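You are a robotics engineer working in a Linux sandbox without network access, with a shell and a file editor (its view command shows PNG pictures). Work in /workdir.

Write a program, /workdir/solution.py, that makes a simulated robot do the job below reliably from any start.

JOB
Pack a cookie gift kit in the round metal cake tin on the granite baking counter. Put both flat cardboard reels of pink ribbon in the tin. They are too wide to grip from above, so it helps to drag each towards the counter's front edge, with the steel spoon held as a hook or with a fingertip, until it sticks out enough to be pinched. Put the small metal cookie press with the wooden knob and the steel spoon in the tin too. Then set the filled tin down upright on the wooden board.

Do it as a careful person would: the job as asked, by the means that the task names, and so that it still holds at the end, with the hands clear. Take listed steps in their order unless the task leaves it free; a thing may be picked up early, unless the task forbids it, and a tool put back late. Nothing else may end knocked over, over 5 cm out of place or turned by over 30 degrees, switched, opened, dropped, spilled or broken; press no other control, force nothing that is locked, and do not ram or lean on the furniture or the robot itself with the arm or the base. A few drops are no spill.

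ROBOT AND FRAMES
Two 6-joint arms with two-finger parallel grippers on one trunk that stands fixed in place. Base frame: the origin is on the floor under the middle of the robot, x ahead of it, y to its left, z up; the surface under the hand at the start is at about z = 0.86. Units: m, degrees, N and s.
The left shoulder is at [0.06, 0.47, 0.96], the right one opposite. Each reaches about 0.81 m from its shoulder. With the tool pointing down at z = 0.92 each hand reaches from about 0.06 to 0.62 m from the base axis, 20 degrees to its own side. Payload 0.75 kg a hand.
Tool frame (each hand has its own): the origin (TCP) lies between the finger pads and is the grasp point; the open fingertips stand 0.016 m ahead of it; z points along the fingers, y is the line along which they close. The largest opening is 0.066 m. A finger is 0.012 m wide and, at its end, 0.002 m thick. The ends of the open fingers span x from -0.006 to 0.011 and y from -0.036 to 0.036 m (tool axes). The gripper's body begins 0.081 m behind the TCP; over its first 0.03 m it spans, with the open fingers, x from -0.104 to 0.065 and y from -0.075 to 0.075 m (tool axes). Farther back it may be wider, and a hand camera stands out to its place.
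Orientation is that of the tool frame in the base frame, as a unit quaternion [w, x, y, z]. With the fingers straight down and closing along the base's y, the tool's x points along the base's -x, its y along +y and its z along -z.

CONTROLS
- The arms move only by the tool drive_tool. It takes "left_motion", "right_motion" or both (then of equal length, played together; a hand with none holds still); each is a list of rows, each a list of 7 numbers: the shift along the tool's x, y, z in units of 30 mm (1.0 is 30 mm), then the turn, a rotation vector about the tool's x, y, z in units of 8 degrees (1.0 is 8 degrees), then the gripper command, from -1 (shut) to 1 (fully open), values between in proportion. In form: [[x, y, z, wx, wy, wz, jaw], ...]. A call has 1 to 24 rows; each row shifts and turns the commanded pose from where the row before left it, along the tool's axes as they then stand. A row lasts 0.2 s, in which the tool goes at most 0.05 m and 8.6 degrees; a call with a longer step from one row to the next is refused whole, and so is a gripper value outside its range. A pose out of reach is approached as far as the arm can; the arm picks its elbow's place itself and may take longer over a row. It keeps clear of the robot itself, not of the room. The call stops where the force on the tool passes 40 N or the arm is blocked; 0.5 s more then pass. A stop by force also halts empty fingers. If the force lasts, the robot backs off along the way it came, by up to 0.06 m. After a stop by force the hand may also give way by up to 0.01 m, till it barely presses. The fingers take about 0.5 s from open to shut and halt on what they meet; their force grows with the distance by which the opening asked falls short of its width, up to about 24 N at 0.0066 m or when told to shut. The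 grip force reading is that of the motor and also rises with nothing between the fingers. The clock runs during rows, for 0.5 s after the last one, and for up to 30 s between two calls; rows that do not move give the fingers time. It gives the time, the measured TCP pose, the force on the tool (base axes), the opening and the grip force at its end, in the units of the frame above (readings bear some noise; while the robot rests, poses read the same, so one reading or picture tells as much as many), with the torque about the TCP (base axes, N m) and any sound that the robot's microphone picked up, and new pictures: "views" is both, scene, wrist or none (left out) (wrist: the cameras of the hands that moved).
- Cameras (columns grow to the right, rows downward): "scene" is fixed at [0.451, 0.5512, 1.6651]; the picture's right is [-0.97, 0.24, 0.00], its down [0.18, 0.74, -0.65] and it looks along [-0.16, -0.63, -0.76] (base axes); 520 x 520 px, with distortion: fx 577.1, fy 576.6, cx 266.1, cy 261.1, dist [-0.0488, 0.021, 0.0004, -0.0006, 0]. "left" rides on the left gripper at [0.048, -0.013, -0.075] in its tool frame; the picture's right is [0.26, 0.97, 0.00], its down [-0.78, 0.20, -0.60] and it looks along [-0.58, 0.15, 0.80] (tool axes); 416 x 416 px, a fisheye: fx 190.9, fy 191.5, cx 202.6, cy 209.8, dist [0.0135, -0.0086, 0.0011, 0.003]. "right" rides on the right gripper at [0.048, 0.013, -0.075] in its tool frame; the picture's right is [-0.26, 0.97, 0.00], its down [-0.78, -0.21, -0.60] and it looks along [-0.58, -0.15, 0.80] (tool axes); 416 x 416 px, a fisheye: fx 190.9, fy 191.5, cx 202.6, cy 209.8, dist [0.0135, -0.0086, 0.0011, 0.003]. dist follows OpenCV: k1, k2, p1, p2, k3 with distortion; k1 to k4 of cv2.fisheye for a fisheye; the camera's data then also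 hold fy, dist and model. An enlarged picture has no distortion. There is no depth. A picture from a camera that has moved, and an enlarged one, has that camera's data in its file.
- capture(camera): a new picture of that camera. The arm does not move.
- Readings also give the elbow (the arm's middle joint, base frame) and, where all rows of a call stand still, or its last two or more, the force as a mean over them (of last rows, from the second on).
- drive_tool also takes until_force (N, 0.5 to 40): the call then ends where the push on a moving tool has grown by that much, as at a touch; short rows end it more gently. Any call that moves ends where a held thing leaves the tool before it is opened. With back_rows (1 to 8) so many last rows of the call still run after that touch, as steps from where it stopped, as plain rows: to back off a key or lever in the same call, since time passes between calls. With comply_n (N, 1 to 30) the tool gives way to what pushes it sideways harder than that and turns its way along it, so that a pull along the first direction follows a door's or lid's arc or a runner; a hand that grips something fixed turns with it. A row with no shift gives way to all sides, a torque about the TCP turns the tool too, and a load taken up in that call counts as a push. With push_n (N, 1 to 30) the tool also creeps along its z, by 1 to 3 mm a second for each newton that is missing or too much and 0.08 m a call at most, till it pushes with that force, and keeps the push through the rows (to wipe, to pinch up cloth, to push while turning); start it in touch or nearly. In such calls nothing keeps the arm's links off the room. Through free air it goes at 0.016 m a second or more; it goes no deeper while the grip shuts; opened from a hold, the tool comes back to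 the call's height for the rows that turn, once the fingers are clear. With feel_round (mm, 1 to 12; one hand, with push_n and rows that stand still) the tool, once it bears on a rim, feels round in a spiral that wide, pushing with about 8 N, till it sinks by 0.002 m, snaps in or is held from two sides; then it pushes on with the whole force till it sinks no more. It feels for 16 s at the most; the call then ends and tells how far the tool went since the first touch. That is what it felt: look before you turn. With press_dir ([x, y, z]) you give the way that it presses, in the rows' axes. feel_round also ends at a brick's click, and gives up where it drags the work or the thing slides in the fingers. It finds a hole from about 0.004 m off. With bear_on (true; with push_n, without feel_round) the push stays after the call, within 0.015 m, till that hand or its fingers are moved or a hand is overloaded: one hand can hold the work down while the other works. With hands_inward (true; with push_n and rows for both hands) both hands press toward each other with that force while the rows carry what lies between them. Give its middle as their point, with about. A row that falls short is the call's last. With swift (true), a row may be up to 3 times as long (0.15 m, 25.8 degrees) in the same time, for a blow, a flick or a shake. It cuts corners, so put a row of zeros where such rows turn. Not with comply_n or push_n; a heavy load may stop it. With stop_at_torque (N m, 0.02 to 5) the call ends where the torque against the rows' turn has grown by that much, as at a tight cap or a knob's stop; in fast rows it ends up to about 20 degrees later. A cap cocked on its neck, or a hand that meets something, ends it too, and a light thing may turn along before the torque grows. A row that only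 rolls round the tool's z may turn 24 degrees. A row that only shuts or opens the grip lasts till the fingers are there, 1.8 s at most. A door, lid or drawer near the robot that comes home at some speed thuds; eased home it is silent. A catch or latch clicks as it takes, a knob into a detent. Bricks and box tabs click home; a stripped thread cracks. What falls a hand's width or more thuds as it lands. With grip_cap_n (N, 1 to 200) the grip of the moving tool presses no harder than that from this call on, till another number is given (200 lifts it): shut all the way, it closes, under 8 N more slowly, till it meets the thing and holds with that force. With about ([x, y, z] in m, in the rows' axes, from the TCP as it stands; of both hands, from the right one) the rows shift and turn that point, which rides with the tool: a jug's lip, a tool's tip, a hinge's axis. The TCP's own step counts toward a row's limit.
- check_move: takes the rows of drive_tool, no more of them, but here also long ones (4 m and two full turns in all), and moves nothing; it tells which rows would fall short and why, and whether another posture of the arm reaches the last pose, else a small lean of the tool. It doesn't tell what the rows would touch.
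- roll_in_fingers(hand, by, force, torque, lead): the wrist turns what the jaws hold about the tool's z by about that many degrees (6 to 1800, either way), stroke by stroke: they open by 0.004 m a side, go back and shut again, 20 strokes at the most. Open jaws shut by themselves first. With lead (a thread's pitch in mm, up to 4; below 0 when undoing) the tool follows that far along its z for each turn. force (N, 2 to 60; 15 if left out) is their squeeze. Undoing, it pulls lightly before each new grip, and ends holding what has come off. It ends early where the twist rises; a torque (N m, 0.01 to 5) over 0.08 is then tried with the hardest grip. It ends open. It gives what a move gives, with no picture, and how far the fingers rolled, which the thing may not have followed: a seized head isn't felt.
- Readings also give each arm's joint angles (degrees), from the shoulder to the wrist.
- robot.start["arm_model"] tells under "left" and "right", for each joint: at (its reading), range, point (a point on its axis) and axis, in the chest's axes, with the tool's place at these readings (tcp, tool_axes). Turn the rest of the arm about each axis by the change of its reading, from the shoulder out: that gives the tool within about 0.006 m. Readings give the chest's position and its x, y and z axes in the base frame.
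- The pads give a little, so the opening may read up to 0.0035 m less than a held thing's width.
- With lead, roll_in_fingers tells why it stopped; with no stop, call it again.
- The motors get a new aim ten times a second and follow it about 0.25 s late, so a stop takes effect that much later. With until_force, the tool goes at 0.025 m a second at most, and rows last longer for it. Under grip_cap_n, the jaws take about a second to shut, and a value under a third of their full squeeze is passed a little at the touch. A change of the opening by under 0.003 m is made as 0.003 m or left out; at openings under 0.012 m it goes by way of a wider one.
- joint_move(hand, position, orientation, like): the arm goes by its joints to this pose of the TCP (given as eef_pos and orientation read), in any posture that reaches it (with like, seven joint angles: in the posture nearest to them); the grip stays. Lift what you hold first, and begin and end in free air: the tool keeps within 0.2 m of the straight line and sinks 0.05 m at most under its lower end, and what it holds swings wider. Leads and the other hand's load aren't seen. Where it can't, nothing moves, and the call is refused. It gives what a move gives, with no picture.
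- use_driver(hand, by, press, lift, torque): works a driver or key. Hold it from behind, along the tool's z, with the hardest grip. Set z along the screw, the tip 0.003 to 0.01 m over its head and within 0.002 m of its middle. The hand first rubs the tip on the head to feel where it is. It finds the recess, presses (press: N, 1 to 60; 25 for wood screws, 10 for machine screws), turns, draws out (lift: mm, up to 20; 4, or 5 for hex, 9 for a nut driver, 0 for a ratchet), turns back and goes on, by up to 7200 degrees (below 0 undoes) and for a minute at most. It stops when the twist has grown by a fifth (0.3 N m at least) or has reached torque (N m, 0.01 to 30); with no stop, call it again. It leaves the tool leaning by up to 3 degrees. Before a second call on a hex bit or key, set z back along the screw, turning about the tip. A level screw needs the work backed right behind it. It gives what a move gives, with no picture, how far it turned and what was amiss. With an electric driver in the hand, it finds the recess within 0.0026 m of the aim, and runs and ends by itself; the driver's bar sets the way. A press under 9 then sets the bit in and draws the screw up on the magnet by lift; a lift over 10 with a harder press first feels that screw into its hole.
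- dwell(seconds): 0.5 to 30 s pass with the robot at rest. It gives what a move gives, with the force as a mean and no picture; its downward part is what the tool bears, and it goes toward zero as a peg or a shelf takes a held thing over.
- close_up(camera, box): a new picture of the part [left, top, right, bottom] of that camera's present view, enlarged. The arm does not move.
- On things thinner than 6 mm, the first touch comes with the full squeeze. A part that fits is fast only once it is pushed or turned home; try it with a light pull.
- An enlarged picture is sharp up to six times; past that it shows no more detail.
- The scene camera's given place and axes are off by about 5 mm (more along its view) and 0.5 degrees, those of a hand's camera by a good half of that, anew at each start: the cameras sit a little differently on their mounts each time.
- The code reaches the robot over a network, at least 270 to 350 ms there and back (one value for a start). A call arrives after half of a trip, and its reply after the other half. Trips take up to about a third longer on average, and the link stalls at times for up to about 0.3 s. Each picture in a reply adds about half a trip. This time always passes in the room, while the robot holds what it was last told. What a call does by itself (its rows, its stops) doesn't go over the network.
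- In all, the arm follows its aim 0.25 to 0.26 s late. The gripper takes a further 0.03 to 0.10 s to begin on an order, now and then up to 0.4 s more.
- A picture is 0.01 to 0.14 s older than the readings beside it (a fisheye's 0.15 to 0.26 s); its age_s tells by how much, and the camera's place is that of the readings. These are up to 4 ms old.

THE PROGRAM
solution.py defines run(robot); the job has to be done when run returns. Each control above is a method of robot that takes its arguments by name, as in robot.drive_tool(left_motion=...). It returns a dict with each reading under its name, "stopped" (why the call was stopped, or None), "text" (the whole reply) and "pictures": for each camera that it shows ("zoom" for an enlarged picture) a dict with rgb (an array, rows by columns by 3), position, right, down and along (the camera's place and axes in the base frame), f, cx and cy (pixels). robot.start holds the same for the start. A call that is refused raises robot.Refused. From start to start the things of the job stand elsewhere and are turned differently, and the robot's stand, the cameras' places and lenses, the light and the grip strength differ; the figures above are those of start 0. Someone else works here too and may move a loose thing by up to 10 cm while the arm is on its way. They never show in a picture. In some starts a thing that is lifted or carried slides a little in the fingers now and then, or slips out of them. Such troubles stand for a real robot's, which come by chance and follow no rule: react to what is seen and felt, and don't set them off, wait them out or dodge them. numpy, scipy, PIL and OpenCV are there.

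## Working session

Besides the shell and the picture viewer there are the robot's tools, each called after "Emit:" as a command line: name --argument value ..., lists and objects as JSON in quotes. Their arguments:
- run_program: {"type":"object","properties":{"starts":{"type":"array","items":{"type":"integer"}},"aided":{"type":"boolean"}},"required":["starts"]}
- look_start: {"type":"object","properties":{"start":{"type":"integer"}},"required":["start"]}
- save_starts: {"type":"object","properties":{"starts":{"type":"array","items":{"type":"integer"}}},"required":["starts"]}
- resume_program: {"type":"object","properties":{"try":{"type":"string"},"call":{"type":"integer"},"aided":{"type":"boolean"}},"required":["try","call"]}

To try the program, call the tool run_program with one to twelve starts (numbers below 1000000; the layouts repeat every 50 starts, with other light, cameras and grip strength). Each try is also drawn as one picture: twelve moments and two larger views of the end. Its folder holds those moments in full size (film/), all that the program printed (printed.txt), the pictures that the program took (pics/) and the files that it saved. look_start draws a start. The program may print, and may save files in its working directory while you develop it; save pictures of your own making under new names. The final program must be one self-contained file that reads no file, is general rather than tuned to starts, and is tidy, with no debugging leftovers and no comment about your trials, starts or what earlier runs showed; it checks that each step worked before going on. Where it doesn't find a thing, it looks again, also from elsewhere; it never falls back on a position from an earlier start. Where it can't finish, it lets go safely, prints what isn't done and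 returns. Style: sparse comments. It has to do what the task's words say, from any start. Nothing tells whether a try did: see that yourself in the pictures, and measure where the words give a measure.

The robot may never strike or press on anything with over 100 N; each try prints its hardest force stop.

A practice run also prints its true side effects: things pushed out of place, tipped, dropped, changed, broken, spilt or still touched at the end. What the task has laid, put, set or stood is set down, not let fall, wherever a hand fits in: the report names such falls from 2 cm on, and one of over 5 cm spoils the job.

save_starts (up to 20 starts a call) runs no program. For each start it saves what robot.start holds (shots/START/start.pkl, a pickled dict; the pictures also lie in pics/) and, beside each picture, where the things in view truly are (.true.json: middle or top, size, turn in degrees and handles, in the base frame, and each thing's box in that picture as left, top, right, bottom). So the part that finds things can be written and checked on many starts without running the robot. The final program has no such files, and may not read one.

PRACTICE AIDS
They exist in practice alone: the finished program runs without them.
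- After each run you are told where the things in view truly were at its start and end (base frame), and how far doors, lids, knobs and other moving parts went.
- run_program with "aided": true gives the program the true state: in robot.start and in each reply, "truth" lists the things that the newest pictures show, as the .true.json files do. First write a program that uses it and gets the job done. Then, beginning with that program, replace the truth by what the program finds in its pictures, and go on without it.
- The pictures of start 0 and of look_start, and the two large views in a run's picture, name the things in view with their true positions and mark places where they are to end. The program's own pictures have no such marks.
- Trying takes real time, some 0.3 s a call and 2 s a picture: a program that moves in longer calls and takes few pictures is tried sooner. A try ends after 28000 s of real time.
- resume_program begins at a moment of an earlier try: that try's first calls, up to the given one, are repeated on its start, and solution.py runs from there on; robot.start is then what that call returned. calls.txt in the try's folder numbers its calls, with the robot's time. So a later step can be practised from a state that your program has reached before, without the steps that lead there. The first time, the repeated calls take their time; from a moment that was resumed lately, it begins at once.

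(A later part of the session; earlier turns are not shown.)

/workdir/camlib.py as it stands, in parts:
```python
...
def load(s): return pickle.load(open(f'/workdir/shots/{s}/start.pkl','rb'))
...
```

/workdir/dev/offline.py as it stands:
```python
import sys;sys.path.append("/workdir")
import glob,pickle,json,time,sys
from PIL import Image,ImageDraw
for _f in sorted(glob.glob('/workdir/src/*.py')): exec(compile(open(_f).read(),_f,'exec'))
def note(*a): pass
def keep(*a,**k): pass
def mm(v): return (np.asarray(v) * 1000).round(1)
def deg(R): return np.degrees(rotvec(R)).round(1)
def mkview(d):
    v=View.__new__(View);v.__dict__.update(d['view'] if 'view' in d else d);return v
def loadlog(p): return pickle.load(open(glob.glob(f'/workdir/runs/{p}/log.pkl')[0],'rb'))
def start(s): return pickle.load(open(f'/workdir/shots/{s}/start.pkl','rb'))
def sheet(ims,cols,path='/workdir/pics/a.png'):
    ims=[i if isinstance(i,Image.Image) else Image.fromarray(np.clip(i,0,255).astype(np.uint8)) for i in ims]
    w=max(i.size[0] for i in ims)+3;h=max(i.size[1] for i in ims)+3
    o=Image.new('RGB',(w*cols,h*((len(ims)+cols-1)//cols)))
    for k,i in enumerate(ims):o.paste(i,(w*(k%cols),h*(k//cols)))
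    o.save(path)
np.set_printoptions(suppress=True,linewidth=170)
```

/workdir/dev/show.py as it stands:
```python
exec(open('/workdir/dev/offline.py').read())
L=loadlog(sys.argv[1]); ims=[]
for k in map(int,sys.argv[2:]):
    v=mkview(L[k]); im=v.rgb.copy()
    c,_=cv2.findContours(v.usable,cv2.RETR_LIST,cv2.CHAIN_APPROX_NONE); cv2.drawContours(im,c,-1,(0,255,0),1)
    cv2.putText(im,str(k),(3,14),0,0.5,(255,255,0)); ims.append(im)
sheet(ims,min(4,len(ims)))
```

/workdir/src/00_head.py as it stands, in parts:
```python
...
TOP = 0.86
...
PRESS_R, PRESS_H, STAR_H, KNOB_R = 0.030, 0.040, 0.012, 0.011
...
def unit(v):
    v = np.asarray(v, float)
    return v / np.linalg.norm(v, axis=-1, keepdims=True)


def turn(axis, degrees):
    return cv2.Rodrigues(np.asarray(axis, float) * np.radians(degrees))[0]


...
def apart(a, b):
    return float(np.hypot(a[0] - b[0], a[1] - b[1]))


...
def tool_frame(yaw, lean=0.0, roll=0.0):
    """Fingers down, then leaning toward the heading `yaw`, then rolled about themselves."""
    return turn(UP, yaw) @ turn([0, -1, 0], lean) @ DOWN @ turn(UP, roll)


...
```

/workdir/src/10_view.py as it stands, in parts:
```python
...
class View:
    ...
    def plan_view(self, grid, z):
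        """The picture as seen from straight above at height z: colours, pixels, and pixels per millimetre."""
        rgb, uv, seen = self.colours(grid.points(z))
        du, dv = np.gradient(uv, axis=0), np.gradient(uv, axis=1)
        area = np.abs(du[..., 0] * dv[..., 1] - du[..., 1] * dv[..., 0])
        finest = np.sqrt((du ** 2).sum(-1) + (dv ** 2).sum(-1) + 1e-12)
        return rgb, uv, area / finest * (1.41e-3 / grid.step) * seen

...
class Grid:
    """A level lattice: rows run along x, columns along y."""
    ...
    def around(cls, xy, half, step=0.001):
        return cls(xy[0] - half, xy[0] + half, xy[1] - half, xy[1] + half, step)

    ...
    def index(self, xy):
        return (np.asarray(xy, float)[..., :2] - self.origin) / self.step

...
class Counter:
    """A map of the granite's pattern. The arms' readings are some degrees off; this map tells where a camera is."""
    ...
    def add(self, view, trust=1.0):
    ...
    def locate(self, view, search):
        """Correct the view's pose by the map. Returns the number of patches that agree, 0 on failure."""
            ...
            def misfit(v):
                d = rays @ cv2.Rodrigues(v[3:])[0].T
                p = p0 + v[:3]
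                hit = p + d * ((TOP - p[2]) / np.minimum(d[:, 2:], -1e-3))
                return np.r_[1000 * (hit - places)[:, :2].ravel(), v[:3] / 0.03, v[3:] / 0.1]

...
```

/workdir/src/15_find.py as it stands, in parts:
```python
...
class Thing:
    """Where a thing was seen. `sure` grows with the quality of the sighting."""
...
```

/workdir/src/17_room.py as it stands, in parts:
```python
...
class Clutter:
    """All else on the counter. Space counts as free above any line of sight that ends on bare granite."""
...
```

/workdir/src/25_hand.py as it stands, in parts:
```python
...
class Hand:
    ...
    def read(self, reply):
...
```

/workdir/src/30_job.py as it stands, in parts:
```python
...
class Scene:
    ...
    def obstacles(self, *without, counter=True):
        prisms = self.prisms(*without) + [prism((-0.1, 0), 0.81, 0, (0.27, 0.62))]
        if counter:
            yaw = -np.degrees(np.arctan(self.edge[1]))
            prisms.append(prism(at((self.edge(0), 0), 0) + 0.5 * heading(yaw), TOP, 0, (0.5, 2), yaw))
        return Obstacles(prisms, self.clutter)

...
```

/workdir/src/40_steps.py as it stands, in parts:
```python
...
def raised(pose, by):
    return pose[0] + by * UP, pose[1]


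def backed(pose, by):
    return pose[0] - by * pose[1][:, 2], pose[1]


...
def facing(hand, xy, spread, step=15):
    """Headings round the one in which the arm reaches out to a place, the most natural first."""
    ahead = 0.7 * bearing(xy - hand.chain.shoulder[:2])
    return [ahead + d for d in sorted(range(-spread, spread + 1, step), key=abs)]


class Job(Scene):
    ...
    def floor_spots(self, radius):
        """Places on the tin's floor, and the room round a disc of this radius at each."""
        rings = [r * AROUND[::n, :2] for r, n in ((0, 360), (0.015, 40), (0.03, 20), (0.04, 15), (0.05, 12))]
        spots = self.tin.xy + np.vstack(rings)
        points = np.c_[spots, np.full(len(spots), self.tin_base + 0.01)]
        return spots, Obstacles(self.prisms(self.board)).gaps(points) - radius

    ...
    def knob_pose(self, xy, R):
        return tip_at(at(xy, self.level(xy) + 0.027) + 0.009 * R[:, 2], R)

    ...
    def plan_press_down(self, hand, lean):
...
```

```bash
cd /workdir && cat src/10_view.py src/15_find.py; ls runs/009_start0 runs/009_start0/film
```

```text
# ---------------------------------------------------------------- pictures

class View:
    """A picture with its camera's pose."""

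    def __init__(self, pic):
        self.rgb = np.ascontiguousarray(pic["rgb"])
        self.p = np.array(pic["position"], float)
        self.R = Rotation.from_matrix(np.stack([pic["right"], pic["down"], pic["along"]], 1)).as_matrix()
        self.f = np.array([pic["f"], pic.get("fy", pic["f"])], float)
        self.c = np.array([pic["cx"], pic["cy"]], float)
        self.fisheye = pic.get("model") == "fisheye"
        self.k = np.array(pic.get("dist", np.zeros(5)), float)
        self.size = self.rgb.shape[0]
        self.balance = np.ones(3, np.float32)
        self.located = 0
        self.usable = np.zeros(self.rgb.shape[:2], np.uint8)
        if self.fisheye:
            cv2.circle(self.usable, tuple(int(v) for v in self.c), int(0.52 * self.size), 1, -1)
        else:
            self.usable[:] = 1
        self.usable[:2] = self.usable[-2:] = self.usable[:, :2] = self.usable[:, -2:] = 0

    def _stretch(self, r2):
        k = self.k
        if self.fisheye:
            return 1 + r2 * (k[0] + r2 * (k[1] + r2 * (k[2] + r2 * k[3])))
        return 1 + r2 * (k[0] + r2 * (k[1] + r2 * k[4]))

    def pixels_local(self, c):
        r = np.hypot(c[..., 0], c[..., 1]) + 1e-12
        a = np.arctan2(r, c[..., 2])
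        a = np.minimum(a, 1.5) if self.fisheye else np.tan(np.minimum(a, 1.35))
        return c[..., :2] * (a * self._stretch(a * a) / r)[..., None] * self.f + self.c

    def pixels(self, points):
        return self.pixels_local((np.asarray(points, float) - self.p) @ self.R)

    def rays_local(self, uv):
        d = (np.asarray(uv, float) - self.c) / self.f
        r = np.hypot(d[..., 0], d[..., 1]) + 1e-12
        a = r
        for _ in range(6):
            a = r / self._stretch(a * a)
        if not self.fisheye:
            a = np.arctan(a)
        return np.concatenate([d * (np.sin(a) / r)[..., None], np.cos(a)[..., None]], -1)

    def on_level(self, uv, z):
        rays = self.rays_local(uv) @ self.R.T
        return self.p + rays * ((z - self.p[2]) / np.minimum(rays[..., 2:], -1e-3))

    def colours(self, points):
        """The colours at a 2D array of points in space, their pixels, and which of them are in view."""
        uv = self.pixels(points).astype(np.float32)
        rgb = cv2.remap(self.rgb, uv[..., 0], uv[..., 1], cv2.INTER_CUBIC) * self.balance
        return rgb, uv, cv2.remap(self.usable, uv[..., 0], uv[..., 1], cv2.INTER_NEAREST) > 0

    def plan_view(self, grid, z):
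        """The picture as seen from straight above at height z: colours, pixels, and pixels per millimetre."""
        rgb, uv, seen = self.colours(grid.points(z))
        du, dv = np.gradient(uv, axis=0), np.gradient(uv, axis=1)
        area = np.abs(du[..., 0] * dv[..., 1] - du[..., 1] * dv[..., 0])
        finest = np.sqrt((du ** 2).sum(-1) + (dv ** 2).sum(-1) + 1e-12)
        return rgb, uv, area / finest * (1.41e-3 / grid.step) * seen

    def adapt(self):
        """Scale the colours so that the granite is a middle grey."""
        rgb, _, detail = self.plan_view(Grid(0.20, 0.70, -0.55, 0.35, 0.002), TOP)
        grain = grain_of(rgb, 0.7) * cv2.erode((detail > 0.2).astype(np.uint8), np.ones((9, 9)))
        if (grain > 0).sum() > 500:
            stone = rgb[grain > np.percentile(grain[grain > 0], 60)]
            tint = np.median((stone + 8) / (stone + 8).mean(1, keepdims=True), 0)
            self.balance = (self.balance * 120 / (tint * np.median(stone.mean(1)) + 1)).astype(np.float32)


class Grid:
    """A level lattice: rows run along x, columns along y."""

    def __init__(self, x0, x1, y0, y1, step=0.001):
        self.origin, self.step = np.array([x0, y0], float), step
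        self.shape = (int(round((x1 - x0) / step)), int(round((y1 - y0) / step)))

    @classmethod
    def around(cls, xy, half, step=0.001):
        return cls(xy[0] - half, xy[0] + half, xy[1] - half, xy[1] + half, step)

    def points(self, z):
        i, j = np.ogrid[:self.shape[0], :self.shape[1]]
        return np.stack(np.broadcast_arrays(self.origin[0] + i * self.step, self.origin[1] + j * self.step, z), -1)

    def place(self, ij):
        return self.origin + np.asarray(ij, float) * self.step

    def index(self, xy):
        return (np.asarray(xy, float)[..., :2] - self.origin) / self.step

    def read(self, image, xy):
        ij = self.index(xy)
        return map_coordinates(image, ij.reshape(-1, 2).T, order=1, mode="nearest").reshape(ij.shape[:-1])


def log_grey(rgb):
    return np.log(np.maximum(rgb.mean(-1), 0).astype(np.float32) + 12)


def grain_of(rgb, sigma):
    g = log_grey(rgb)
    return blur(np.minimum(np.abs(blur(g, sigma) - blur(g, 2.5 * sigma)), 0.12), 2 * sigma)


def speckle(rgb):
    """The granite's pattern in a 1 mm plan view, levelled to unit contrast."""
    g = log_grey(rgb)
    d = np.clip(blur(g, 1.1) - blur(g, 4.5), -0.4, 0.4)
    return d / np.sqrt(blur(d * d, 7) + 0.025 ** 2)


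class Counter:
    """A map of the granite's pattern. The arms' readings are some degrees off; this map tells where a camera is."""
    PATCH = 14

    def __init__(self):
        self.grid = Grid(0.14, 0.76, -0.56, 0.46)
        self.total = np.zeros(self.grid.shape, np.float32)
        self.weight = np.zeros(self.grid.shape, np.float32)
        self.pattern = self.total.copy()

    def add(self, view, trust=1.0):
        rgb, _, detail = view.plan_view(self.grid, TOP)
        pattern = speckle(rgb)
        weight = cv2.erode(np.clip(detail - 0.25, 0, 0.6).astype(np.float32), np.ones((7, 7))) * trust
        weight *= blur((np.abs(pattern) > 0.5).astype(np.float32), 4) ** 2
        self.total += pattern * weight
        self.weight += weight
        self.pattern = self.total / (self.weight + 1e-3)

    def _matches(self, view, search):
        h, whole = self.PATCH, self.grid
        span = int(np.clip(2600 * (view.p[2] - TOP), 130, 330))
        centre = whole.index(view.p).astype(int)
        lo, hi = np.maximum(centre - span, 0), np.minimum(centre + span, whole.shape)
        if (hi - lo < 4 * h).any():
            return np.zeros((0, 3)), np.zeros((0, 2))
        a, b = whole.place(lo), whole.place(hi)
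        rgb, uv, detail = view.plan_view(Grid(a[0], b[0], a[1], b[1]), TOP)
        pattern = speckle(rgb)
        good = cv2.erode((detail > 0.22).astype(np.uint8), np.ones((2 * h + 1, 2 * h + 1)), borderValue=0)
        good = (good > 0) & (cv2.blur((np.abs(pattern) > 0.5).astype(np.float32), (2 * h, 2 * h)) > 0.45)
        pitch = int(np.clip(np.sqrt(good.sum() / 220), 6, 30))
        padded = cv2.copyMakeBorder(self.pattern, *[search] * 4, cv2.BORDER_CONSTANT)
        places, pixels = [], []
        for i, j in np.argwhere(good[::pitch, ::pitch]) * pitch:
            mi, mj = i + lo[0], j + lo[1]
            fit = cv2.matchTemplate(padded[mi - h:mi + h + 2 * search + 1, mj - h:mj + h + 2 * search + 1],
                                    pattern[i - h:i + h + 1, j - h:j + h + 1], cv2.TM_CCOEFF_NORMED)
            u, v = np.unravel_index(fit.argmax(), fit.shape)
            if fit[u, v] < 0.5 or not (0 < u < 2 * search and 0 < v < 2 * search):
                continue
            du = (fit[u + 1, v] - fit[u - 1, v]) / (4 * fit[u, v] - 2 * fit[u + 1, v] - 2 * fit[u - 1, v] + 1e-9)
            dv = (fit[u, v + 1] - fit[u, v - 1]) / (4 * fit[u, v] - 2 * fit[u, v + 1] - 2 * fit[u, v - 1] + 1e-9)
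            places.append(at(whole.place([mi + u + du - search, mj + v + dv - search]), TOP))
            pixels.append(uv[i, j])
        return np.array(places).reshape(-1, 3), np.array(pixels).reshape(-1, 2)

    def locate(self, view, search):
        """Correct the view's pose by the map. Returns the number of patches that agree, 0 on failure."""
        p0, R0 = view.p, view.R
        v = np.zeros(6)
        for reach, scales in ((search, (8, 3, 1)), (8, (2, 0.8)), (3, (0.5,))):
            places, pixels = self._matches(view, reach)
            if len(places) < 8:
                break
            rays = view.rays_local(pixels) @ R0.T

            def misfit(v):
                d = rays @ cv2.Rodrigues(v[3:])[0].T
                p = p0 + v[:3]
                hit = p + d * ((TOP - p[2]) / np.minimum(d[:, 2:], -1e-3))
                return np.r_[1000 * (hit - places)[:, :2].ravel(), v[:3] / 0.03, v[3:] / 0.1]

            for scale in scales:
                v = least_squares(misfit, v, loss="cauchy", f_scale=scale, x_scale=[1e-3] * 3 + [5e-3] * 3).x
            view.p, view.R = p0 + v[:3], cv2.Rodrigues(v[3:])[0] @ R0
        else:
            agree = np.hypot(*misfit(v)[:-6].reshape(-1, 2).T) < 1.2
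            if agree.sum() >= max(14, 0.4 * len(agree)) and np.ptp(places[agree], axis=0).max() > 0.04:
                return int(agree.sum())
        view.p, view.R = p0, R0
        return 0


# ---------------------------------------------------------------- finding things

class Thing:
    """Where a thing was seen. `sure` grows with the quality of the sighting."""

    def __init__(self, xy, sure=1.0, yaw=0.0):
        self.xy, self.sure, self.yaw = np.array(xy[:2], float), float(sure), float(yaw)


def work_area(step):
    return Grid(0.14, 0.70, -0.48, 0.36, step)


def hues(rgb):
    """Warmth (red over blue) and redness (red over green)."""
    r, g, b = np.moveaxis(np.maximum(rgb, 0) + 8, -1, 0)
    return (r - b) / (r + b), (r - g) / (r + g)


def ring_mean(image, inner, outer, step):
    n = int(outer / step) + 1
    r = np.hypot(*np.mgrid[-n:n + 1, -n:n + 1]) * step
    kernel = ((r >= inner) & (r <= outer)).astype(np.float32)
    return cv2.filter2D(image.astype(np.float32), -1, kernel / kernel.sum(), borderType=cv2.BORDER_CONSTANT)


def peaks(score, grid, least, spacing):
    score, found = score.copy(), []
    while score.max() > least and len(found) < 5:
        i, j = np.unravel_index(score.argmax(), score.shape)
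        found.append(Thing(grid.place([i, j]), score[i, j]))
        cv2.circle(score, (int(j), int(i)), int(spacing / grid.step), 0, -1)
    return found


def sharpness(view, point):
    """Up to 1 for a thing seen from close by and from above."""
    d = view.p - point
    return float(np.clip(view.f[0] * d[2] / (d @ d) * 1e-3, 0, 1.2) / 1.2)


OFFSETS = np.arange(-16, 16.1, 0.5) * 1e-3
AROUND = heading(np.arange(0, 360, 1.0))


def ring_colours(view, xy, radius, z):
    """Colours round a level circle: one row for each degree, one column for each radial offset."""
    rgb, _, seen = view.colours(at(xy, z) + AROUND[:, None] * np.maximum(radius + OFFSETS, 0)[:, None])
    return rgb, seen[:, 20:45].all(1)


def ring_shift(inside, use, slack):
    """The shift of a circle that lays it where `inside` falls most steeply outward, and that fall."""
    smooth = cv2.GaussianBlur(inside.astype(np.float32), (0, 0), 2.0, sigmaY=1.0)
    fall = (np.roll(smooth, 3, 1) - np.roll(smooth, -3, 1))[::3][use[::3]]
    shifts = np.array(list(itertools.product(OFFSETS[18:-18], OFFSETS[18:-18], [-slack, 0, slack])))
    r = shifts[:, :2] @ AROUND[::3][use[::3], :2].T + shifts[:, 2:]
    score = fall[np.arange(len(fall)), np.rint((r - OFFSETS[0]) / 0.0005).astype(int)].mean(1)
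    best = score > score.max() - 0.03 * abs(score.max()) - 1e-6
    return shifts[best, :2].mean(0), score.max()


def fit_tan_disc(view, thing, radius, z, far_side_only=False):
    for _ in range(2):
        rgb, use = ring_colours(view, thing.xy, radius, z)
        if far_side_only:
            use &= AROUND @ (view.p - at(thing.xy, z)) < 0.15 * (view.p[2] - z)
        if use.mean() < 0.35:
            return None
        yellow = rgb[..., 1] - rgb[..., 2]
        shift, fall = ring_shift(np.clip(yellow / max(np.median(yellow[use, 16:26]), 10), 0, 1), use, 0.0007)
        thing = Thing(thing.xy + shift)
    thing.sure = fall * np.sqrt(use.mean()) * sharpness(view, at(thing.xy, z))
    return thing if fall > 0.2 else None


def find_reels(view, level):
    grid = work_area(0.002)
    rgb, _, detail = view.plan_view(grid, TOP + REEL_H + 0.003)
    warmth, redness = hues(blur(rgb, 0.8))
    seen = detail > 0.15
    card = seen & (warmth > 0.12) & (warmth < 0.42) & (redness > 0.3 * warmth) & (redness < 0.75 * warmth)
    score = ring_mean(card * 1.0 - (seen & ~card), 0, REEL_R - 0.003, grid.step)
    score -= 1.5 * ring_mean(card, REEL_R + 0.004, REEL_R + 0.012, grid.step)
    reels = [fit_tan_disc(view, reel, REEL_R, level(reel.xy) + REEL_H) for reel in peaks(score, grid, 0.33, 0.06)]
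    return [reel for reel in reels if reel]


def find_press(view, level):
    grid = Grid(0.16, 0.66, -0.38, 0.32, 0.0015)
    rgb, _, detail = view.plan_view(grid, TOP + PRESS_H + 0.003)
    warmth, redness = hues(blur(rgb, 0.8))
    wood = (detail > 0.25) & (warmth > 0.2) & (warmth < 0.62) & (redness < 0.55 * warmth) & (rgb[..., 0] > 80)
    score = ring_mean(wood, 0, KNOB_R - 0.002, grid.step) - 1.5 * ring_mean(wood, KNOB_R + 0.003, 0.026, grid.step)
    score -= ring_mean(detail < 0.25, 0, 0.02, grid.step)
    score -= np.maximum(ring_mean(wood, 0.022, 0.04, grid.step) - 0.12, 0)
    knobs = [fit_tan_disc(view, knob, KNOB_R, level(knob.xy) + PRESS_H, True) for knob in peaks(score, grid, 0.5, 0.04)]
    return [knob for knob in knobs if knob]


def find_held_reel(view, hand):
    """The middle of a pinched reel in tool axes, from the angle that its ribbon spans."""
    rgb = blur(view.rgb * view.balance, 0.7)
    warmth, redness = hues(rgb)
    pink = (redness > 0.25) & (redness > 0.9 * warmth) & (rgb[..., 0] - rgb[..., 1] > 18)
    count, labels, stats, _ = cv2.connectedComponentsWithStats(pink.astype(np.uint8))
    if count < 2 or stats[1:, 4].max() < 800:
        return None
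    rays = view.rays_local(np.argwhere(labels == 1 + stats[1:, 4].argmax())[:, ::-1]) @ hand.cam_R.T
    low, high = np.percentile(np.arctan2(rays[:, 0], rays[:, 2]), [0.3, 99.7])
    way = np.array([np.sin((low + high) / 2), 0, np.cos((low + high) / 2)])
    return hand.cam_p * [1, 0, 1] + way * RIBBON_R / np.sin((high - low) / 2)


def find_tin(view, base):
    grid = work_area(0.002)
    z = base + TIN_H
    rgb, _, detail = view.plan_view(grid, z)
    seen = cv2.erode((detail > 0.2).astype(np.uint8), np.ones((5, 5))) > 0
    if seen.sum() < 1000:
        return []
    grain = grain_of(rgb, 0.6)
    rough = np.clip(grain / np.percentile(grain[seen], 70), 0, 1)
    coloured = np.abs(hues(blur(rgb, 1.5))[0]) > 0.17
    steel = np.where(coloured | (blur(rgb, 3).mean(-1) < 22), -0.3, 1 - 2 * rough) * seen
    score = ring_mean(steel, 0.06, TIN_R - 0.003, grid.step) - ring_mean(steel, TIN_R + 0.004, TIN_R + 0.02, grid.step)
    score /= ring_mean(seen, 0.06, TIN_R + 0.02, grid.step) + 0.3
    tins = []
    for tin in peaks(score, grid, 0.27, 0.08)[:3]:
        for _ in range(3):
            outward = (AROUND @ (view.p - at(tin.xy, z)) > TIN_R)[:, None]
            (rim, rim_seen), (foot, foot_seen) = (ring_colours(view, tin.xy, TIN_R, h) for h in (z, base))
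            use = np.where(outward[:, 0], foot_seen, rim_seen)
            if use.mean() < 0.4:
                break
            grains = []
            for colours in (foot, rim):
                g = log_grey(colours)
                g = np.abs(2 * g - np.roll(g, 2, 0) - np.roll(g, -2, 0))
                grains.append(g / (np.percentile(g[use, 40:], 70) + 1e-3))
            shift, fall = ring_shift(-np.minimum(np.where(outward, *grains), 1), use, 0.001)
            tin = Thing(tin.xy + shift, fall * use.mean() * sharpness(view, at(tin.xy, z)))
        else:
            if fall > 0.08:
                tins.append(tin)
    return tins


def turned_copies(image, grid, yaws):
    """For each yaw, the image turned so that its columns follow that heading, and a map from there to places."""
    n = int(np.hypot(*image.shape[:2]))
    for yaw in yaws:
        c, s = heading(yaw)[:2]
        M = np.array([[s, c, 0], [c, -s, 0]])
        M[:, 2] = np.array(image.shape[1::-1]) / 2 - M[:, :2] @ [n / 2, n / 2]
        yield yaw, cv2.warpAffine(image, M, (n, n), flags=cv2.INTER_LINEAR | cv2.WARP_INVERSE_MAP), \
            lambda ij, M=M: grid.place((M @ [ij[1], ij[0], 1])[::-1])


def box_mean(image, length, width, step):
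    return cv2.blur(image, (int(length / step) | 1, int(width / step) | 1), borderType=cv2.BORDER_CONSTANT)


def find_board(view):
    z = TOP + BOARD_H
    best = None
    for step in (0.005, 0.002):
        grid = Grid.around(best.xy, 0.16, step) if best else Grid(0.2, 0.75, -0.25, 0.45, step)
        rgb, _, detail = view.plan_view(grid, z)
        warmth, redness = hues(blur(rgb, 0.7))
        wood = (warmth > 0.17) & (warmth < 0.62) & (redness < 0.5 * warmth)
        evidence = (np.where(wood, 1, -1) * (detail > 0.12)).astype(np.float32)
        yaws = best.yaw + np.arange(-5, 5.1, 1) if best else np.arange(-90, 90, 6)
        best = Thing((0, 0), 0)
        for yaw, image, place in turned_copies(evidence, grid, yaws):
            score = 2.33 * box_mean(image, BOARD_L, BOARD_W, step)
            score -= 1.33 * box_mean(image, BOARD_L + 0.027, BOARD_W + 0.027, step)
            if score.max() > best.sure:
                best = Thing(place(np.argwhere(score > score.max() - 1e-3).mean(0)), score.max(), yaw)
        if best.sure < 0.75:
            return []
    return [best]


def find_spoon(view, edge):
    """The handle is a smooth strip, darker or lighter than the granite; the bowl a smooth patch at its narrow end."""
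    best = None
    for step in (0.002, 0.001):
        grid = Grid.around(best.xy, 0.125, step) if best else Grid(0.16, 0.62, -0.36, 0.36, step)
        rgb, _, detail = view.plan_view(grid, TOP + 0.004)
        points = grid.points(TOP)
        seen = (detail > 0.3) & (points[..., 0] > edge(points[..., 1]) + 0.002)
        if seen.sum() < 1000:
            return []
        grey = blur(np.sqrt(np.maximum(rgb.mean(-1), 1)), 0.0008 / step)
        grey = np.where(seen, grey, np.median(grey[seen]))
        fine = np.abs(grey - blur(grey, 0.002 / step))
        fine = np.minimum(fine / np.percentile(fine[seen], 60), 1)
        scale = np.percentile(np.abs(np.gradient(grey, axis=0))[seen], 60)
        yaws = best.yaw + np.arange(-3, 3.1, 0.75) if best else np.arange(0, 180, 2.5)
        best = Thing((0, 0), 0)

        def moved(image, length, axis=1):
            return np.roll(image, -int(round(length / step)), axis)

        for yaw, image, place in turned_copies(np.dstack([grey, fine, seen]).astype(np.float32), grid, yaws):
            g, inside = image[..., 0], (image[..., 2] > 0.99).astype(np.float32)
            beside = box_mean(g, 0.02, 0.005, step)
            left, right = moved(beside, 0.011, 0), moved(beside, -0.011, 0)
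            strip = np.maximum(*(box_mean(np.tanh(d / 1.2) * inside, 0.12, 0.003, step)
                                 for d in (np.minimum(left, right) - g, g - np.maximum(left, right))))
            smooth = (0.72 - np.minimum(np.abs(np.gradient(g, axis=1)) / scale, 1)) * inside
            flank = box_mean(smooth + 0.1 * (1 - inside), 0.12, 0.005, step)
            strip -= 2 * np.maximum(np.maximum(moved(flank, 0.012, 0), moved(flank, -0.012, 0)) - 0.05, 0)
            grip, beyond = box_mean(smooth, 0.06, 0.003, step), box_mean(smooth, 0.02, 0.004, step)
            patch = smooth + (0.72 - image[..., 1]) * inside
            bowl = np.minimum(box_mean(patch, 0.046, 0.026, step), 0.4) - box_mean(patch, 0.08, 0.07, step)
            for way in (1, -1):
                score = strip + moved(grip, -way * 0.033) - 0.5 * np.maximum(moved(beyond, -way * 0.077), 0)
                score += 1.5 * moved(bowl, way * 0.095)
                if score.max() > best.sure:
                    middle = place(np.unravel_index(score.argmax(), score.shape)) + way * 0.03 * heading(yaw)[:2]
                    best = Thing(middle, score.max(), wrap(yaw + 90 - 90 * way))
        if best.sure < 0.3:
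            return []
    return [best]


def find_edge(views):
    """The counter's front edge as x over y: a straight, bright line where the granite's grain ends."""
    grid = Grid(0.14, 0.44, -0.42, 0.32)
    pooled, weight = np.zeros(grid.shape + (2,), np.float32), np.zeros(grid.shape, np.float32)
    for view in views:
        rgb, _, detail = view.plan_view(grid, TOP)
        g = blur(np.sqrt(np.maximum(rgb.mean(-1), 1)), 0.8)
        seen = (detail > 0.35) & (grid.points(TOP)[..., 0] < view.p[0] + 0.1)
        if seen[160:].sum() < 3000:
            continue
        rough = np.abs(g - cv2.blur(g, (13, 1)))
        rough = np.minimum(rough / np.percentile(rough[160:][seen[160:]], 65), 1)
        w = cv2.erode((detail * seen).astype(np.float32), np.ones((5, 13)))
        pooled += np.dstack([rough, np.tanh(np.gradient(g, axis=0) / 0.6)]) * w[..., None]
        weight += w
    best = (0.3, None)
    for slope in np.arange(-0.05, 0.051, 0.004):
        shear = np.float32([[1, 0, 0], [-slope, 1, -slope * grid.origin[1] / grid.step]])
        total, count = (cv2.warpAffine(a, shear, grid.shape[::-1]).sum(1) for a in (pooled, weight))
        rough, fall = (total / (count[:, None] + 10)).T
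        for i in range(16, 200):
            if count[i - 12:i + 25].min() > 40:
                score = 3 * (min(rough[i + 6:i + 25].mean(), 0.6) - max(rough[i - 12:i].mean(), 0.38))
                score += fall[i] - fall[i + 4] - 1.5 * np.abs(fall[i + 9:i + 70]).max()
                if score > best[0]:
                    best = (score, np.poly1d([slope, grid.origin[0] + i * grid.step]))
    note('edge', best)  #DEV
    return best[1]
runs/009_start0:
calls.txt
film
film.png
log.pkl
notes.txt
pics
printed.txt
solution.py

runs/009_start0/film:
00_0s.png
01_18s.png
02_38s.png
03_59s.png
04_76s.png
05_96s.png
06_117s.png
07_138s.png
08_162s.png
09_193s.png
10_232s.png
11_266s.png
```

View /workdir/runs/009_start0/film.png

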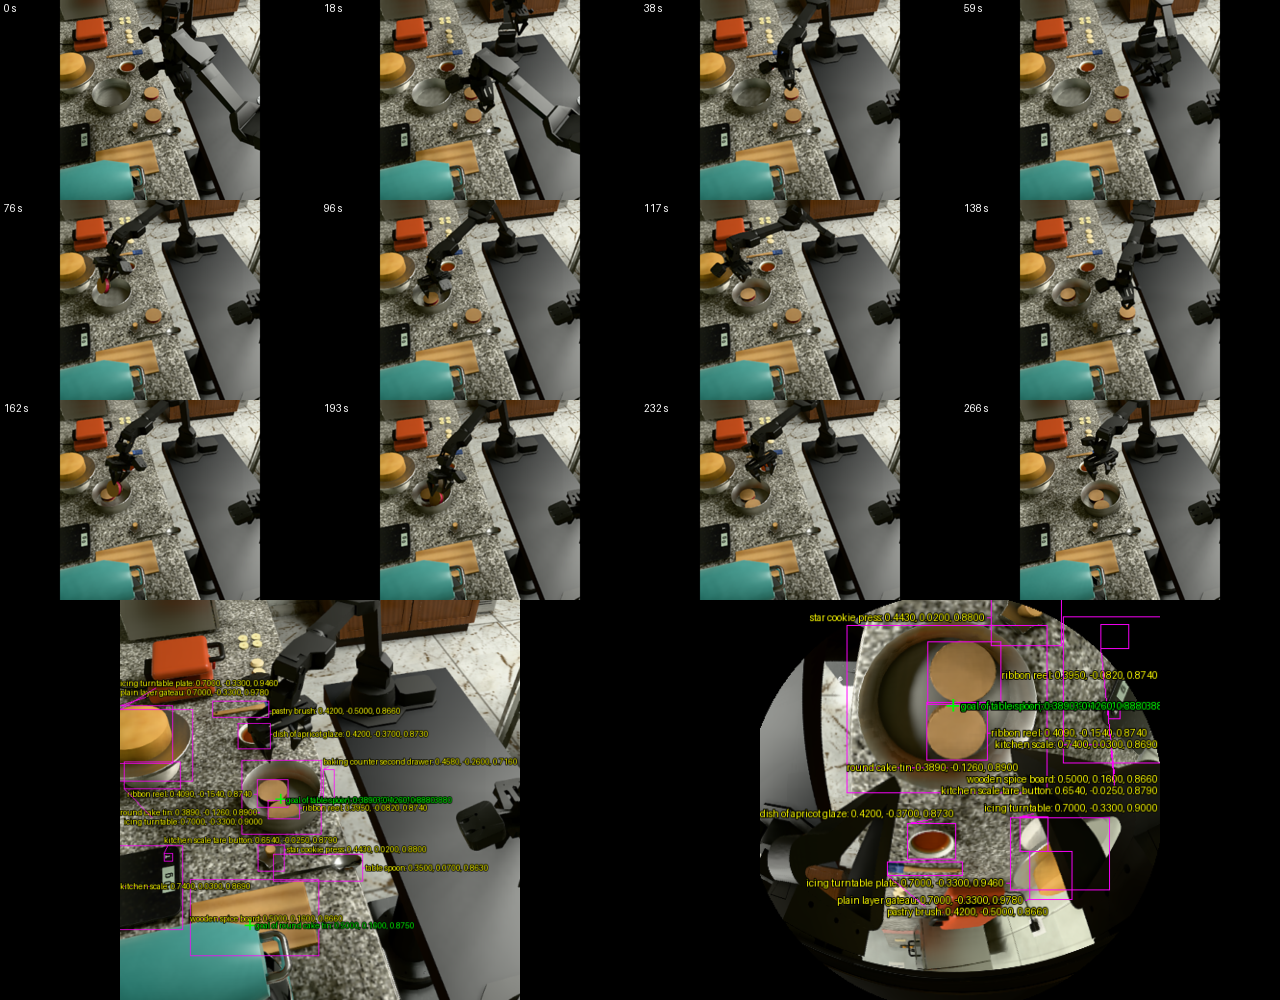

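```bash
cd /workdir && python3 dev/show.py 009_start0 26 28 29 30 31 32 33; tail -20 runs/009_start0/calls.txt; cat shots/0/pics/000_scene.true.json | head -c 3000
```

```text
112 231.9 s drive_tool
113 233.8 s drive_tool
114 234.9 s drive_tool
115 235.9 s drive_tool
116 237.8 s drive_tool
117 239.7 s drive_tool
118 240.9 s drive_tool
119 243.3 s drive_tool
120 244.6 s drive_tool
121 248.0 s drive_tool
122 249.1 s drive_tool
123 250.1 s drive_tool
124 251.4 s drive_tool
125 254.2 s drive_tool
126 255.4 s drive_tool
127 258.8 s drive_tool
128 260.9 s drive_tool
129 263.0 s drive_tool
130 264.5 s drive_tool
131 265.7 s drive_tool
{"time_s": 0.0, "things": [{"name": "ribbon reel", "centre": [0.353, -0.025, 0.871], "size": [0.072, 0.068, 0.022], "yaw": 112.0, "tilt": 0, "foot_top_z": [0.86, 0.882], "box": [222, 281, 264, 322]}, {"name": "round cake tin", "centre": [0.516, -0.17, 0.89], "size": [0.171, 0.18, 0.06], "yaw": -97.0, "tilt": 0, "foot_top_z": [0.86, 0.92], "box": [83, 203, 187, 297]}, {"name": "ribbon reel", "centre": [0.334, -0.157, 0.871], "size": [0.072, 0.068, 0.022], "yaw": -60.0, "tilt": 0, "foot_top_z": [0.86, 0.882], "box": [218, 226, 258, 262]}, {"name": "star cookie press", "centre": [0.443, 0.02, 0.88], "size": [0.057, 0.054, 0.04], "yaw": 90.0, "tilt": 0, "foot_top_z": [0.86, 0.9], "box": [179, 318, 213, 352]}, {"name": "table spoon", "centre": [0.35, 0.07, 0.863], "size": [0.19, 0.04, 0.006], "yaw": -180.0, "tilt": 1, "foot_top_z": [0.858, 0.867], "box": [199, 330, 315, 365]}, {"name": "wooden spice board", "centre": [0.5, 0.16, 0.866], "size": [0.23, 0.14, 0.012], "yaw": -180.0, "tilt": 0, "foot_top_z": [0.86, 0.872], "box": [91, 363, 258, 462]}, {"name": "dish of apricot glaze", "centre": [0.42, -0.37, 0.873], "size": [0.086, 0.09, 0.026], "yaw": 90.0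, "tilt": 0, "foot_top_z": [0.86, 0.886], "box": [153, 158, 198, 193]}, {"name": "stand mixer bowl", "centre": [0.54, 0.331, 0.954], "size": [0.21, 0.18, 0.135], "yaw": -90.0, "tilt": 0, "foot_top_z": [0.886, 1.021], "box": [175, 456, 225, 529]}, {"name": "stand mixer tilt head", "centre": [0.597, 0.35, 1.15], "handles": [[0.449, 0.35, 1.16]], "moves": "turns", "axis": [0.0, 1.0, 0.0], "pivot": [0.7, 0.35, 1.1], "now": -0.0, "shut_open": [0.0, 55.0], "box": [-2, 415, 224, 529]}]}
```

View /workdir/pics/a.png

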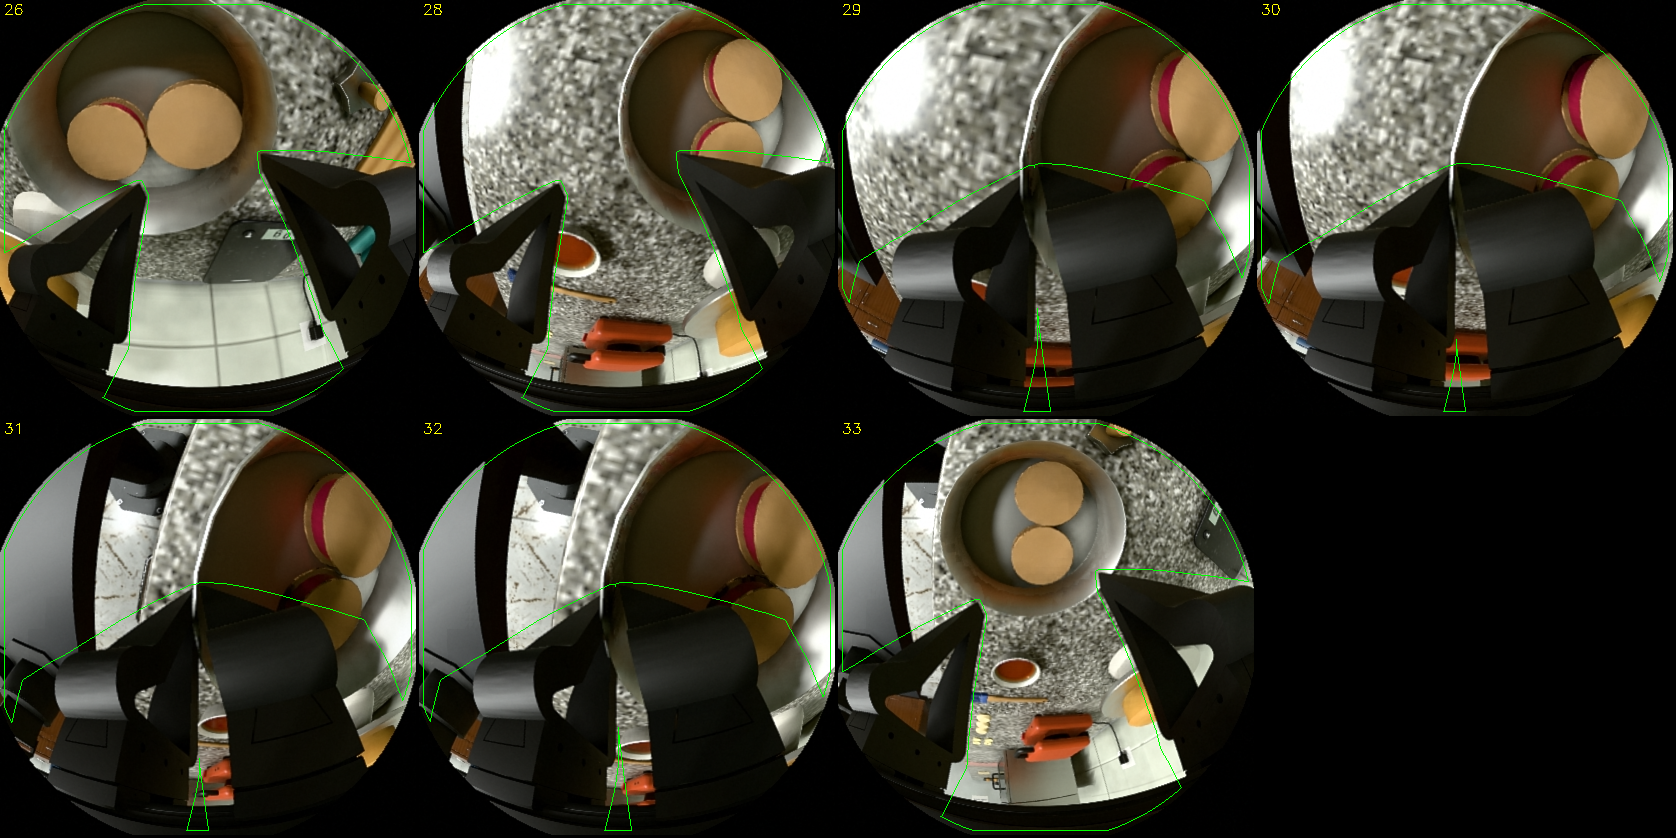

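```bash
cd /workdir && cat > dev/state.py <<'EOF'
exec(open('/workdir/dev/offline.py').read())
class FakeRobot:
    def __init__(s,n): s.start=start(n)
def clutter_from(height):
    c=Clutter.__new__(Clutter); c.grid=Grid(0.1,0.8,-0.6,0.5,0.01); c.height=height
    c.distance=(distance_transform_edt(np.arange(46)>=height[...,None])-0.5)*0.01
    return c
def truth_of(n):
    out={}
    for f in glob.glob(f'/workdir/shots/{n}/pics/*.true.json'):
        for t in json.load(open(f))['things']:
            out.setdefault(t['name'],[])
            if 'centre' in t and not any(apart(t['centre'],u['centre'])<0.01 for u in out[t['name']]): out[t['name']].append(t)
    return out
EOF
cat > /tmp/p1.py <<'EOF'
exec(open('/workdir/dev/state.py').read())
L=loadlog('009_start0')
J=Job(FakeRobot(0))
J.clutter=clutter_from([d for d in L if d['tag']=='clutter'][0]['height'])
J.edge=np.poly1d([0.006,0.266])
J.tin=Thing((0.3838,-0.1337)); J.reels=[Thing((0.402,-0.1609)),Thing((0.3903,-0.0897))]
J.board=Thing((0.493,0.152)); J.press=Thing((0.4353,0.0134)); J.spoon=Thing((0.3363,0.0638),1,180)
ob=J.obstacles(J.press)
for lean,hand in itertools.product((0,12,22,32),J.hands):
    def room(R):
        pose=J.knob_pose(J.press.xy,R)
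        return hand.room(ob,(pose,backed(pose,0.06),raised(pose,0.03)),0.044)
    print(lean,hand.name,[round(1000*room(tool_frame(y,lean))) for y in facing(hand,J.press.xy,90)], J.plan_press_down(hand,lean) is not None)
spots,rooms=J.floor_spots(PRESS_R); print(np.sort(rooms)[::-1][:20]*1000)
h=J.clutter.height
im=cv2.resize(np.clip(h*16,0,255).astype(np.uint8),None,fx=8,fy=8,interpolation=cv2.INTER_NEAREST)
sheet([np.dstack([im]*3)[::-1,::-1]],1)
EOF
python3 /tmp/p1.py
```

```text
0 right [-1000, -1000, -1000, -1000, -1000, -1000, -1000, -1000, -1000, -1000, -1000, -1000, -1000] True
0 left [-1000, -1000, -1000, -1000, -1000, -1000, -1000, -1000, -1000, -1000, -1000, -1000, -1000] False
12 right [17, 11, 17, -1000, 17, -1000, 17, -1000, -1000, -1000, -1000, -1000, -1000] False
12 left [17, 17, 17, 17, 14, 17, 11, 17, -1000, 17, -1000, -1000, -1000] False
22 right [8, 6, 12, 7, 12, 14, 12, -1000, 11, -1000, 7, -1000, -1000] False
22 left [17, 17, 17, 17, 12, 17, 6, 17, 6, 17, -1000, 17, -1000] False
32 right [-2, 0, -2, 2, 3, 14, 0, -1000, -1, -1000, -2, -1000, -1] False
32 left [17, 17, 17, 17, 11, 17, 0, 17, 0, 8, -1000, 4, -1000] False
[  5.6118007    3.17939602  -1.19849924  -1.75508531  -1.98242429  -6.71865588  -7.30830516  -8.70765044  -9.70179052 -10.65490085 -12.67071173 -13.39255016 -16.61328652
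 -16.82830147 -17.45753235 -17.60788345 -18.37035367 -19.50308486 -19.89695344 -20.23096873]
```

```bash
cd /workdir && cat > dev/tr.py <<'EOF'
exec(open('/workdir/dev/offline.py').read())
L=loadlog(sys.argv[1]); names=sys.argv[2].split(',')
for k in (map(int,sys.argv[3:]) if len(sys.argv)>3 else range(len(L))):
    t=L[k].get('truth') or []
    print(k,[(x['name'].split()[-1],x['centre'],x.get('yaw'),x.get('tilt')) for x in t if any(n in x['name'] for n in names)])
EOF
python3 dev/tr.py 009_start0 reel,tin 12 13 14 15 16 22 24 25 26 28 29 30 31 32 33
```

```text
12 [('reel', [0.353, -0.025, 0.871], 112.0, 0), ('tin', [0.516, -0.17, 0.89], -97.0, 0), ('reel', [0.5, -0.155, 0.992], -53.0, 76)]
13 [('reel', [0.353, -0.025, 0.871], 112.0, 0), ('tin', [0.516, -0.17, 0.89], -97.0, 0), ('reel', [0.539, -0.158, 0.97], -50.0, 57)]
14 [('reel', [0.353, -0.025, 0.871], 112.0, 0), ('tin', [0.516, -0.17, 0.89], -97.0, 0), ('reel', [0.527, -0.167, 0.874], -35.0, 0)]
15 [('reel', [0.353, -0.025, 0.871], 112.0, 0), ('tin', [0.516, -0.17, 0.89], -97.0, 0), ('reel', [0.527, -0.167, 0.874], -35.0, 0)]
16 [('reel', [0.353, -0.025, 0.871], 112.0, 0), ('tin', [0.516, -0.17, 0.89], -97.0, 0), ('reel', [0.539, -0.197, 0.874], -35.0, 0)]
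22 [('reel', [0.495, -0.183, 0.972], -121.0, 90), ('tin', [0.516, -0.17, 0.89], -97.0, 0), ('reel', [0.539, -0.197, 0.874], -35.0, 0)]
24 [('reel', [0.495, -0.141, 0.874], 151.0, 0), ('tin', [0.514, -0.17, 0.89], -96.0, 0), ('reel', [0.537, -0.197, 0.874], -35.0, 0)]
25 [('reel', [0.495, -0.141, 0.874], 151.0, 0), ('tin', [0.514, -0.17, 0.89], -96.0, 0), ('reel', [0.537, -0.197, 0.874], -35.0, 0)]
26 [('reel', [0.522, -0.12, 0.874], 149.0, 0), ('tin', [0.519, -0.164, 0.89], -97.0, 0), ('reel', [0.542, -0.191, 0.874], -36.0, 0)]
28 [('reel', [0.522, -0.12, 0.874], 149.0, 0), ('tin', [0.519, -0.164, 0.89], -97.0, 0), ('reel', [0.542, -0.191, 0.874], -36.0, 0)]
29 [('reel', [0.521, -0.127, 0.874], 147.0, 0), ('tin', [0.518, -0.171, 0.89], -100.0, 0), ('reel', [0.539, -0.198, 0.874], -39.0, 0)]
30 [('reel', [0.523, -0.135, 0.891], 144.0, 7), ('tin', [0.519, -0.178, 0.91], -103.0, 7), ('reel', [0.537, -0.207, 0.894], -42.0, 7)]
31 [('reel', [0.391, -0.082, 0.898], 144.0, 6), ('tin', [0.388, -0.124, 0.916], -103.0, 6), ('reel', [0.406, -0.153, 0.9], -41.0, 6)]
32 [('reel', [0.395, -0.082, 0.874], 143.0, 0), ('tin', [0.389, -0.126, 0.89], -104.0, 0), ('reel', [0.409, -0.154, 0.874], -42.0, 0)]
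33 [('reel', [0.395, -0.082, 0.874], 143.0, 0), ('tin', [0.389, -0.126, 0.89], -104.0, 0), ('reel', [0.409, -0.154, 0.874], -42.0, 0)]
```

```bash
cd /workdir && cat > /tmp/p2.py <<'EOF'
exec(open('/workdir/dev/offline.py').read())
L=loadlog('009_start0')
ims=[]
for k,xy in ((26,(0.5141,-0.1727)),(33,(0.3838,-0.1337))):
    v=mkview(L[k])
    for z in (TOP+0.003,TOP+0.06):
        g=Grid.around(xy,0.11,0.0005); rgb,_,_=v.plan_view(g,z)
        im=np.ascontiguousarray((255*np.clip(rgb/255,0,1)**0.6).astype(np.uint8))
        for r in (0.08,0.09):
            for a in range(0,360,6):
                cv2.circle(im,(int(220+r/0.0005*np.cos(np.radians(a))),int(220+r/0.0005*np.sin(np.radians(a)))),0,(0,255,0),1)
        ims.append(im)
sheet(ims,2)
EOF
python3 /tmp/p2.py
```

```text
(no output)
```

View /workdir/pics/a.png

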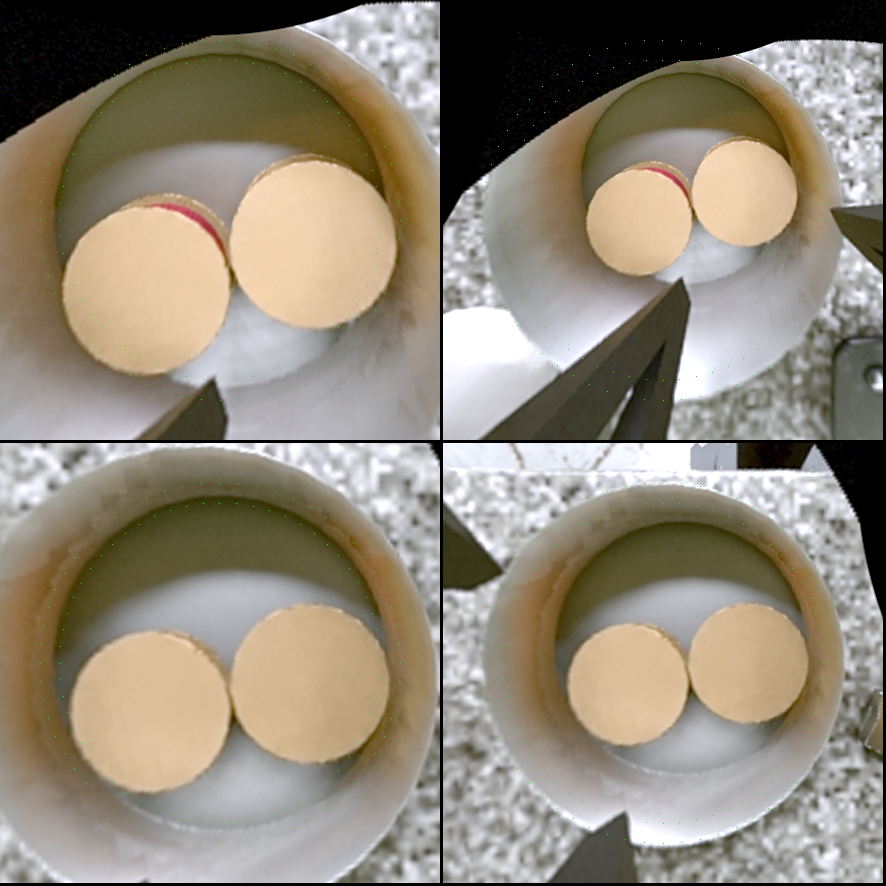

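```bash
cd /workdir && python3 - <<'EOF'
import re
p='src/10_view.py'; s=open(p).read()
old=s[s.index("            for scale in scales:\n                v = least_squares"):s.index("        view.p, view.R = p0, R0\n        return 0")]
new='''            for scale in scales:
                v = least_squares(misfit, v, loss="cauchy", f_scale=scale, x_scale=[1e-3] * 3 + [5e-3] * 3).x
            agree = np.hypot(*misfit(v)[:-6].reshape(-1, 2).T) < 1.2 * reach / 3
            slopes = np.array([(misfit(v + e) - misfit(v))[:-6][np.repeat(agree, 2)] for e in 1e-6 * np.eye(6)]) * 1e6
            known = slopes @ slopes.T
            # Where little granite shows, stay near the expected pose.
            v = np.linalg.solve(known + np.diag(np.repeat([0.0004 * search, 0.0012 * search], 3) ** -2), known @ v)
            view.p, view.R = p0 + v[:3], cv2.Rodrigues(v[3:])[0] @ R0
        else:
            if agree.sum() >= max(14, 0.4 * len(agree)) and np.ptp(places[agree], axis=0).max() > 0.04:
                return int(agree.sum())
'''
s=s.replace(old,new); open(p,'w').write(s)
EOF
cat > /tmp/p3.py <<'EOF'
exec(open('/workdir/dev/offline.py').read())
L=loadlog('009_start0')
C=Counter()
import os
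# rebuild the map from the located survey views
for k in range(6):
    C.add(mkview(L[k]))
for k in (9,10,13,21,23,28,29,30,31,32,33):
    v=mkview(L[k]); p,R=v.p.copy(),v.R.copy()
    if k==32:
        v.p=mkview(L[31]).p+[0,0,-0.036]; v.R=mkview(L[31]).R; p,R=v.p.copy(),v.R.copy()
    else:
        v.p=v.p+[0.002,-0.002,0.002]; v.R=turn(unit([1,1,0]),0.7)@v.R
    n=C.locate(v,14)
    print(k,n,mm(v.p-p),deg(v.R@R.T))
EOF
python3 /tmp/p3.py
```

```text
9 139 [-0.3  0.5  0.2] [-0.1  0.  -0.1]
10 184 [-0.1  0.7  0.1] [-0.1  0.  -0.1]
13 130 [-0.7  0.3  1.3] [-0.2  0.1 -0.2]
21 104 [ 0.4 -0.3  0.2] [ 0.   0.1 -0.1]
23 90 [-0.4  0.4  2.4] [-0.3  0.3 -0.2]
28 165 [ 0.  -0.3  0.4] [ 0.1 -0.1 -0.1]
29 146 [ 0.5 -0.4 -0.1] [ 0.2  0.2 -0.2]
30 124 [ 1.1 -1.  -0.1] [ 0.4  0.4 -0.1]
31 43 [8.2 4.4 0.6] [-1.5  3.2 -0.6]
32 25 [ 2.4 -0.6  4. ] [ 0.3  0.6 -0.5]
33 144 [ 0.2  0.5 -0.7] [-0.1 -0.1 -0.1]
```

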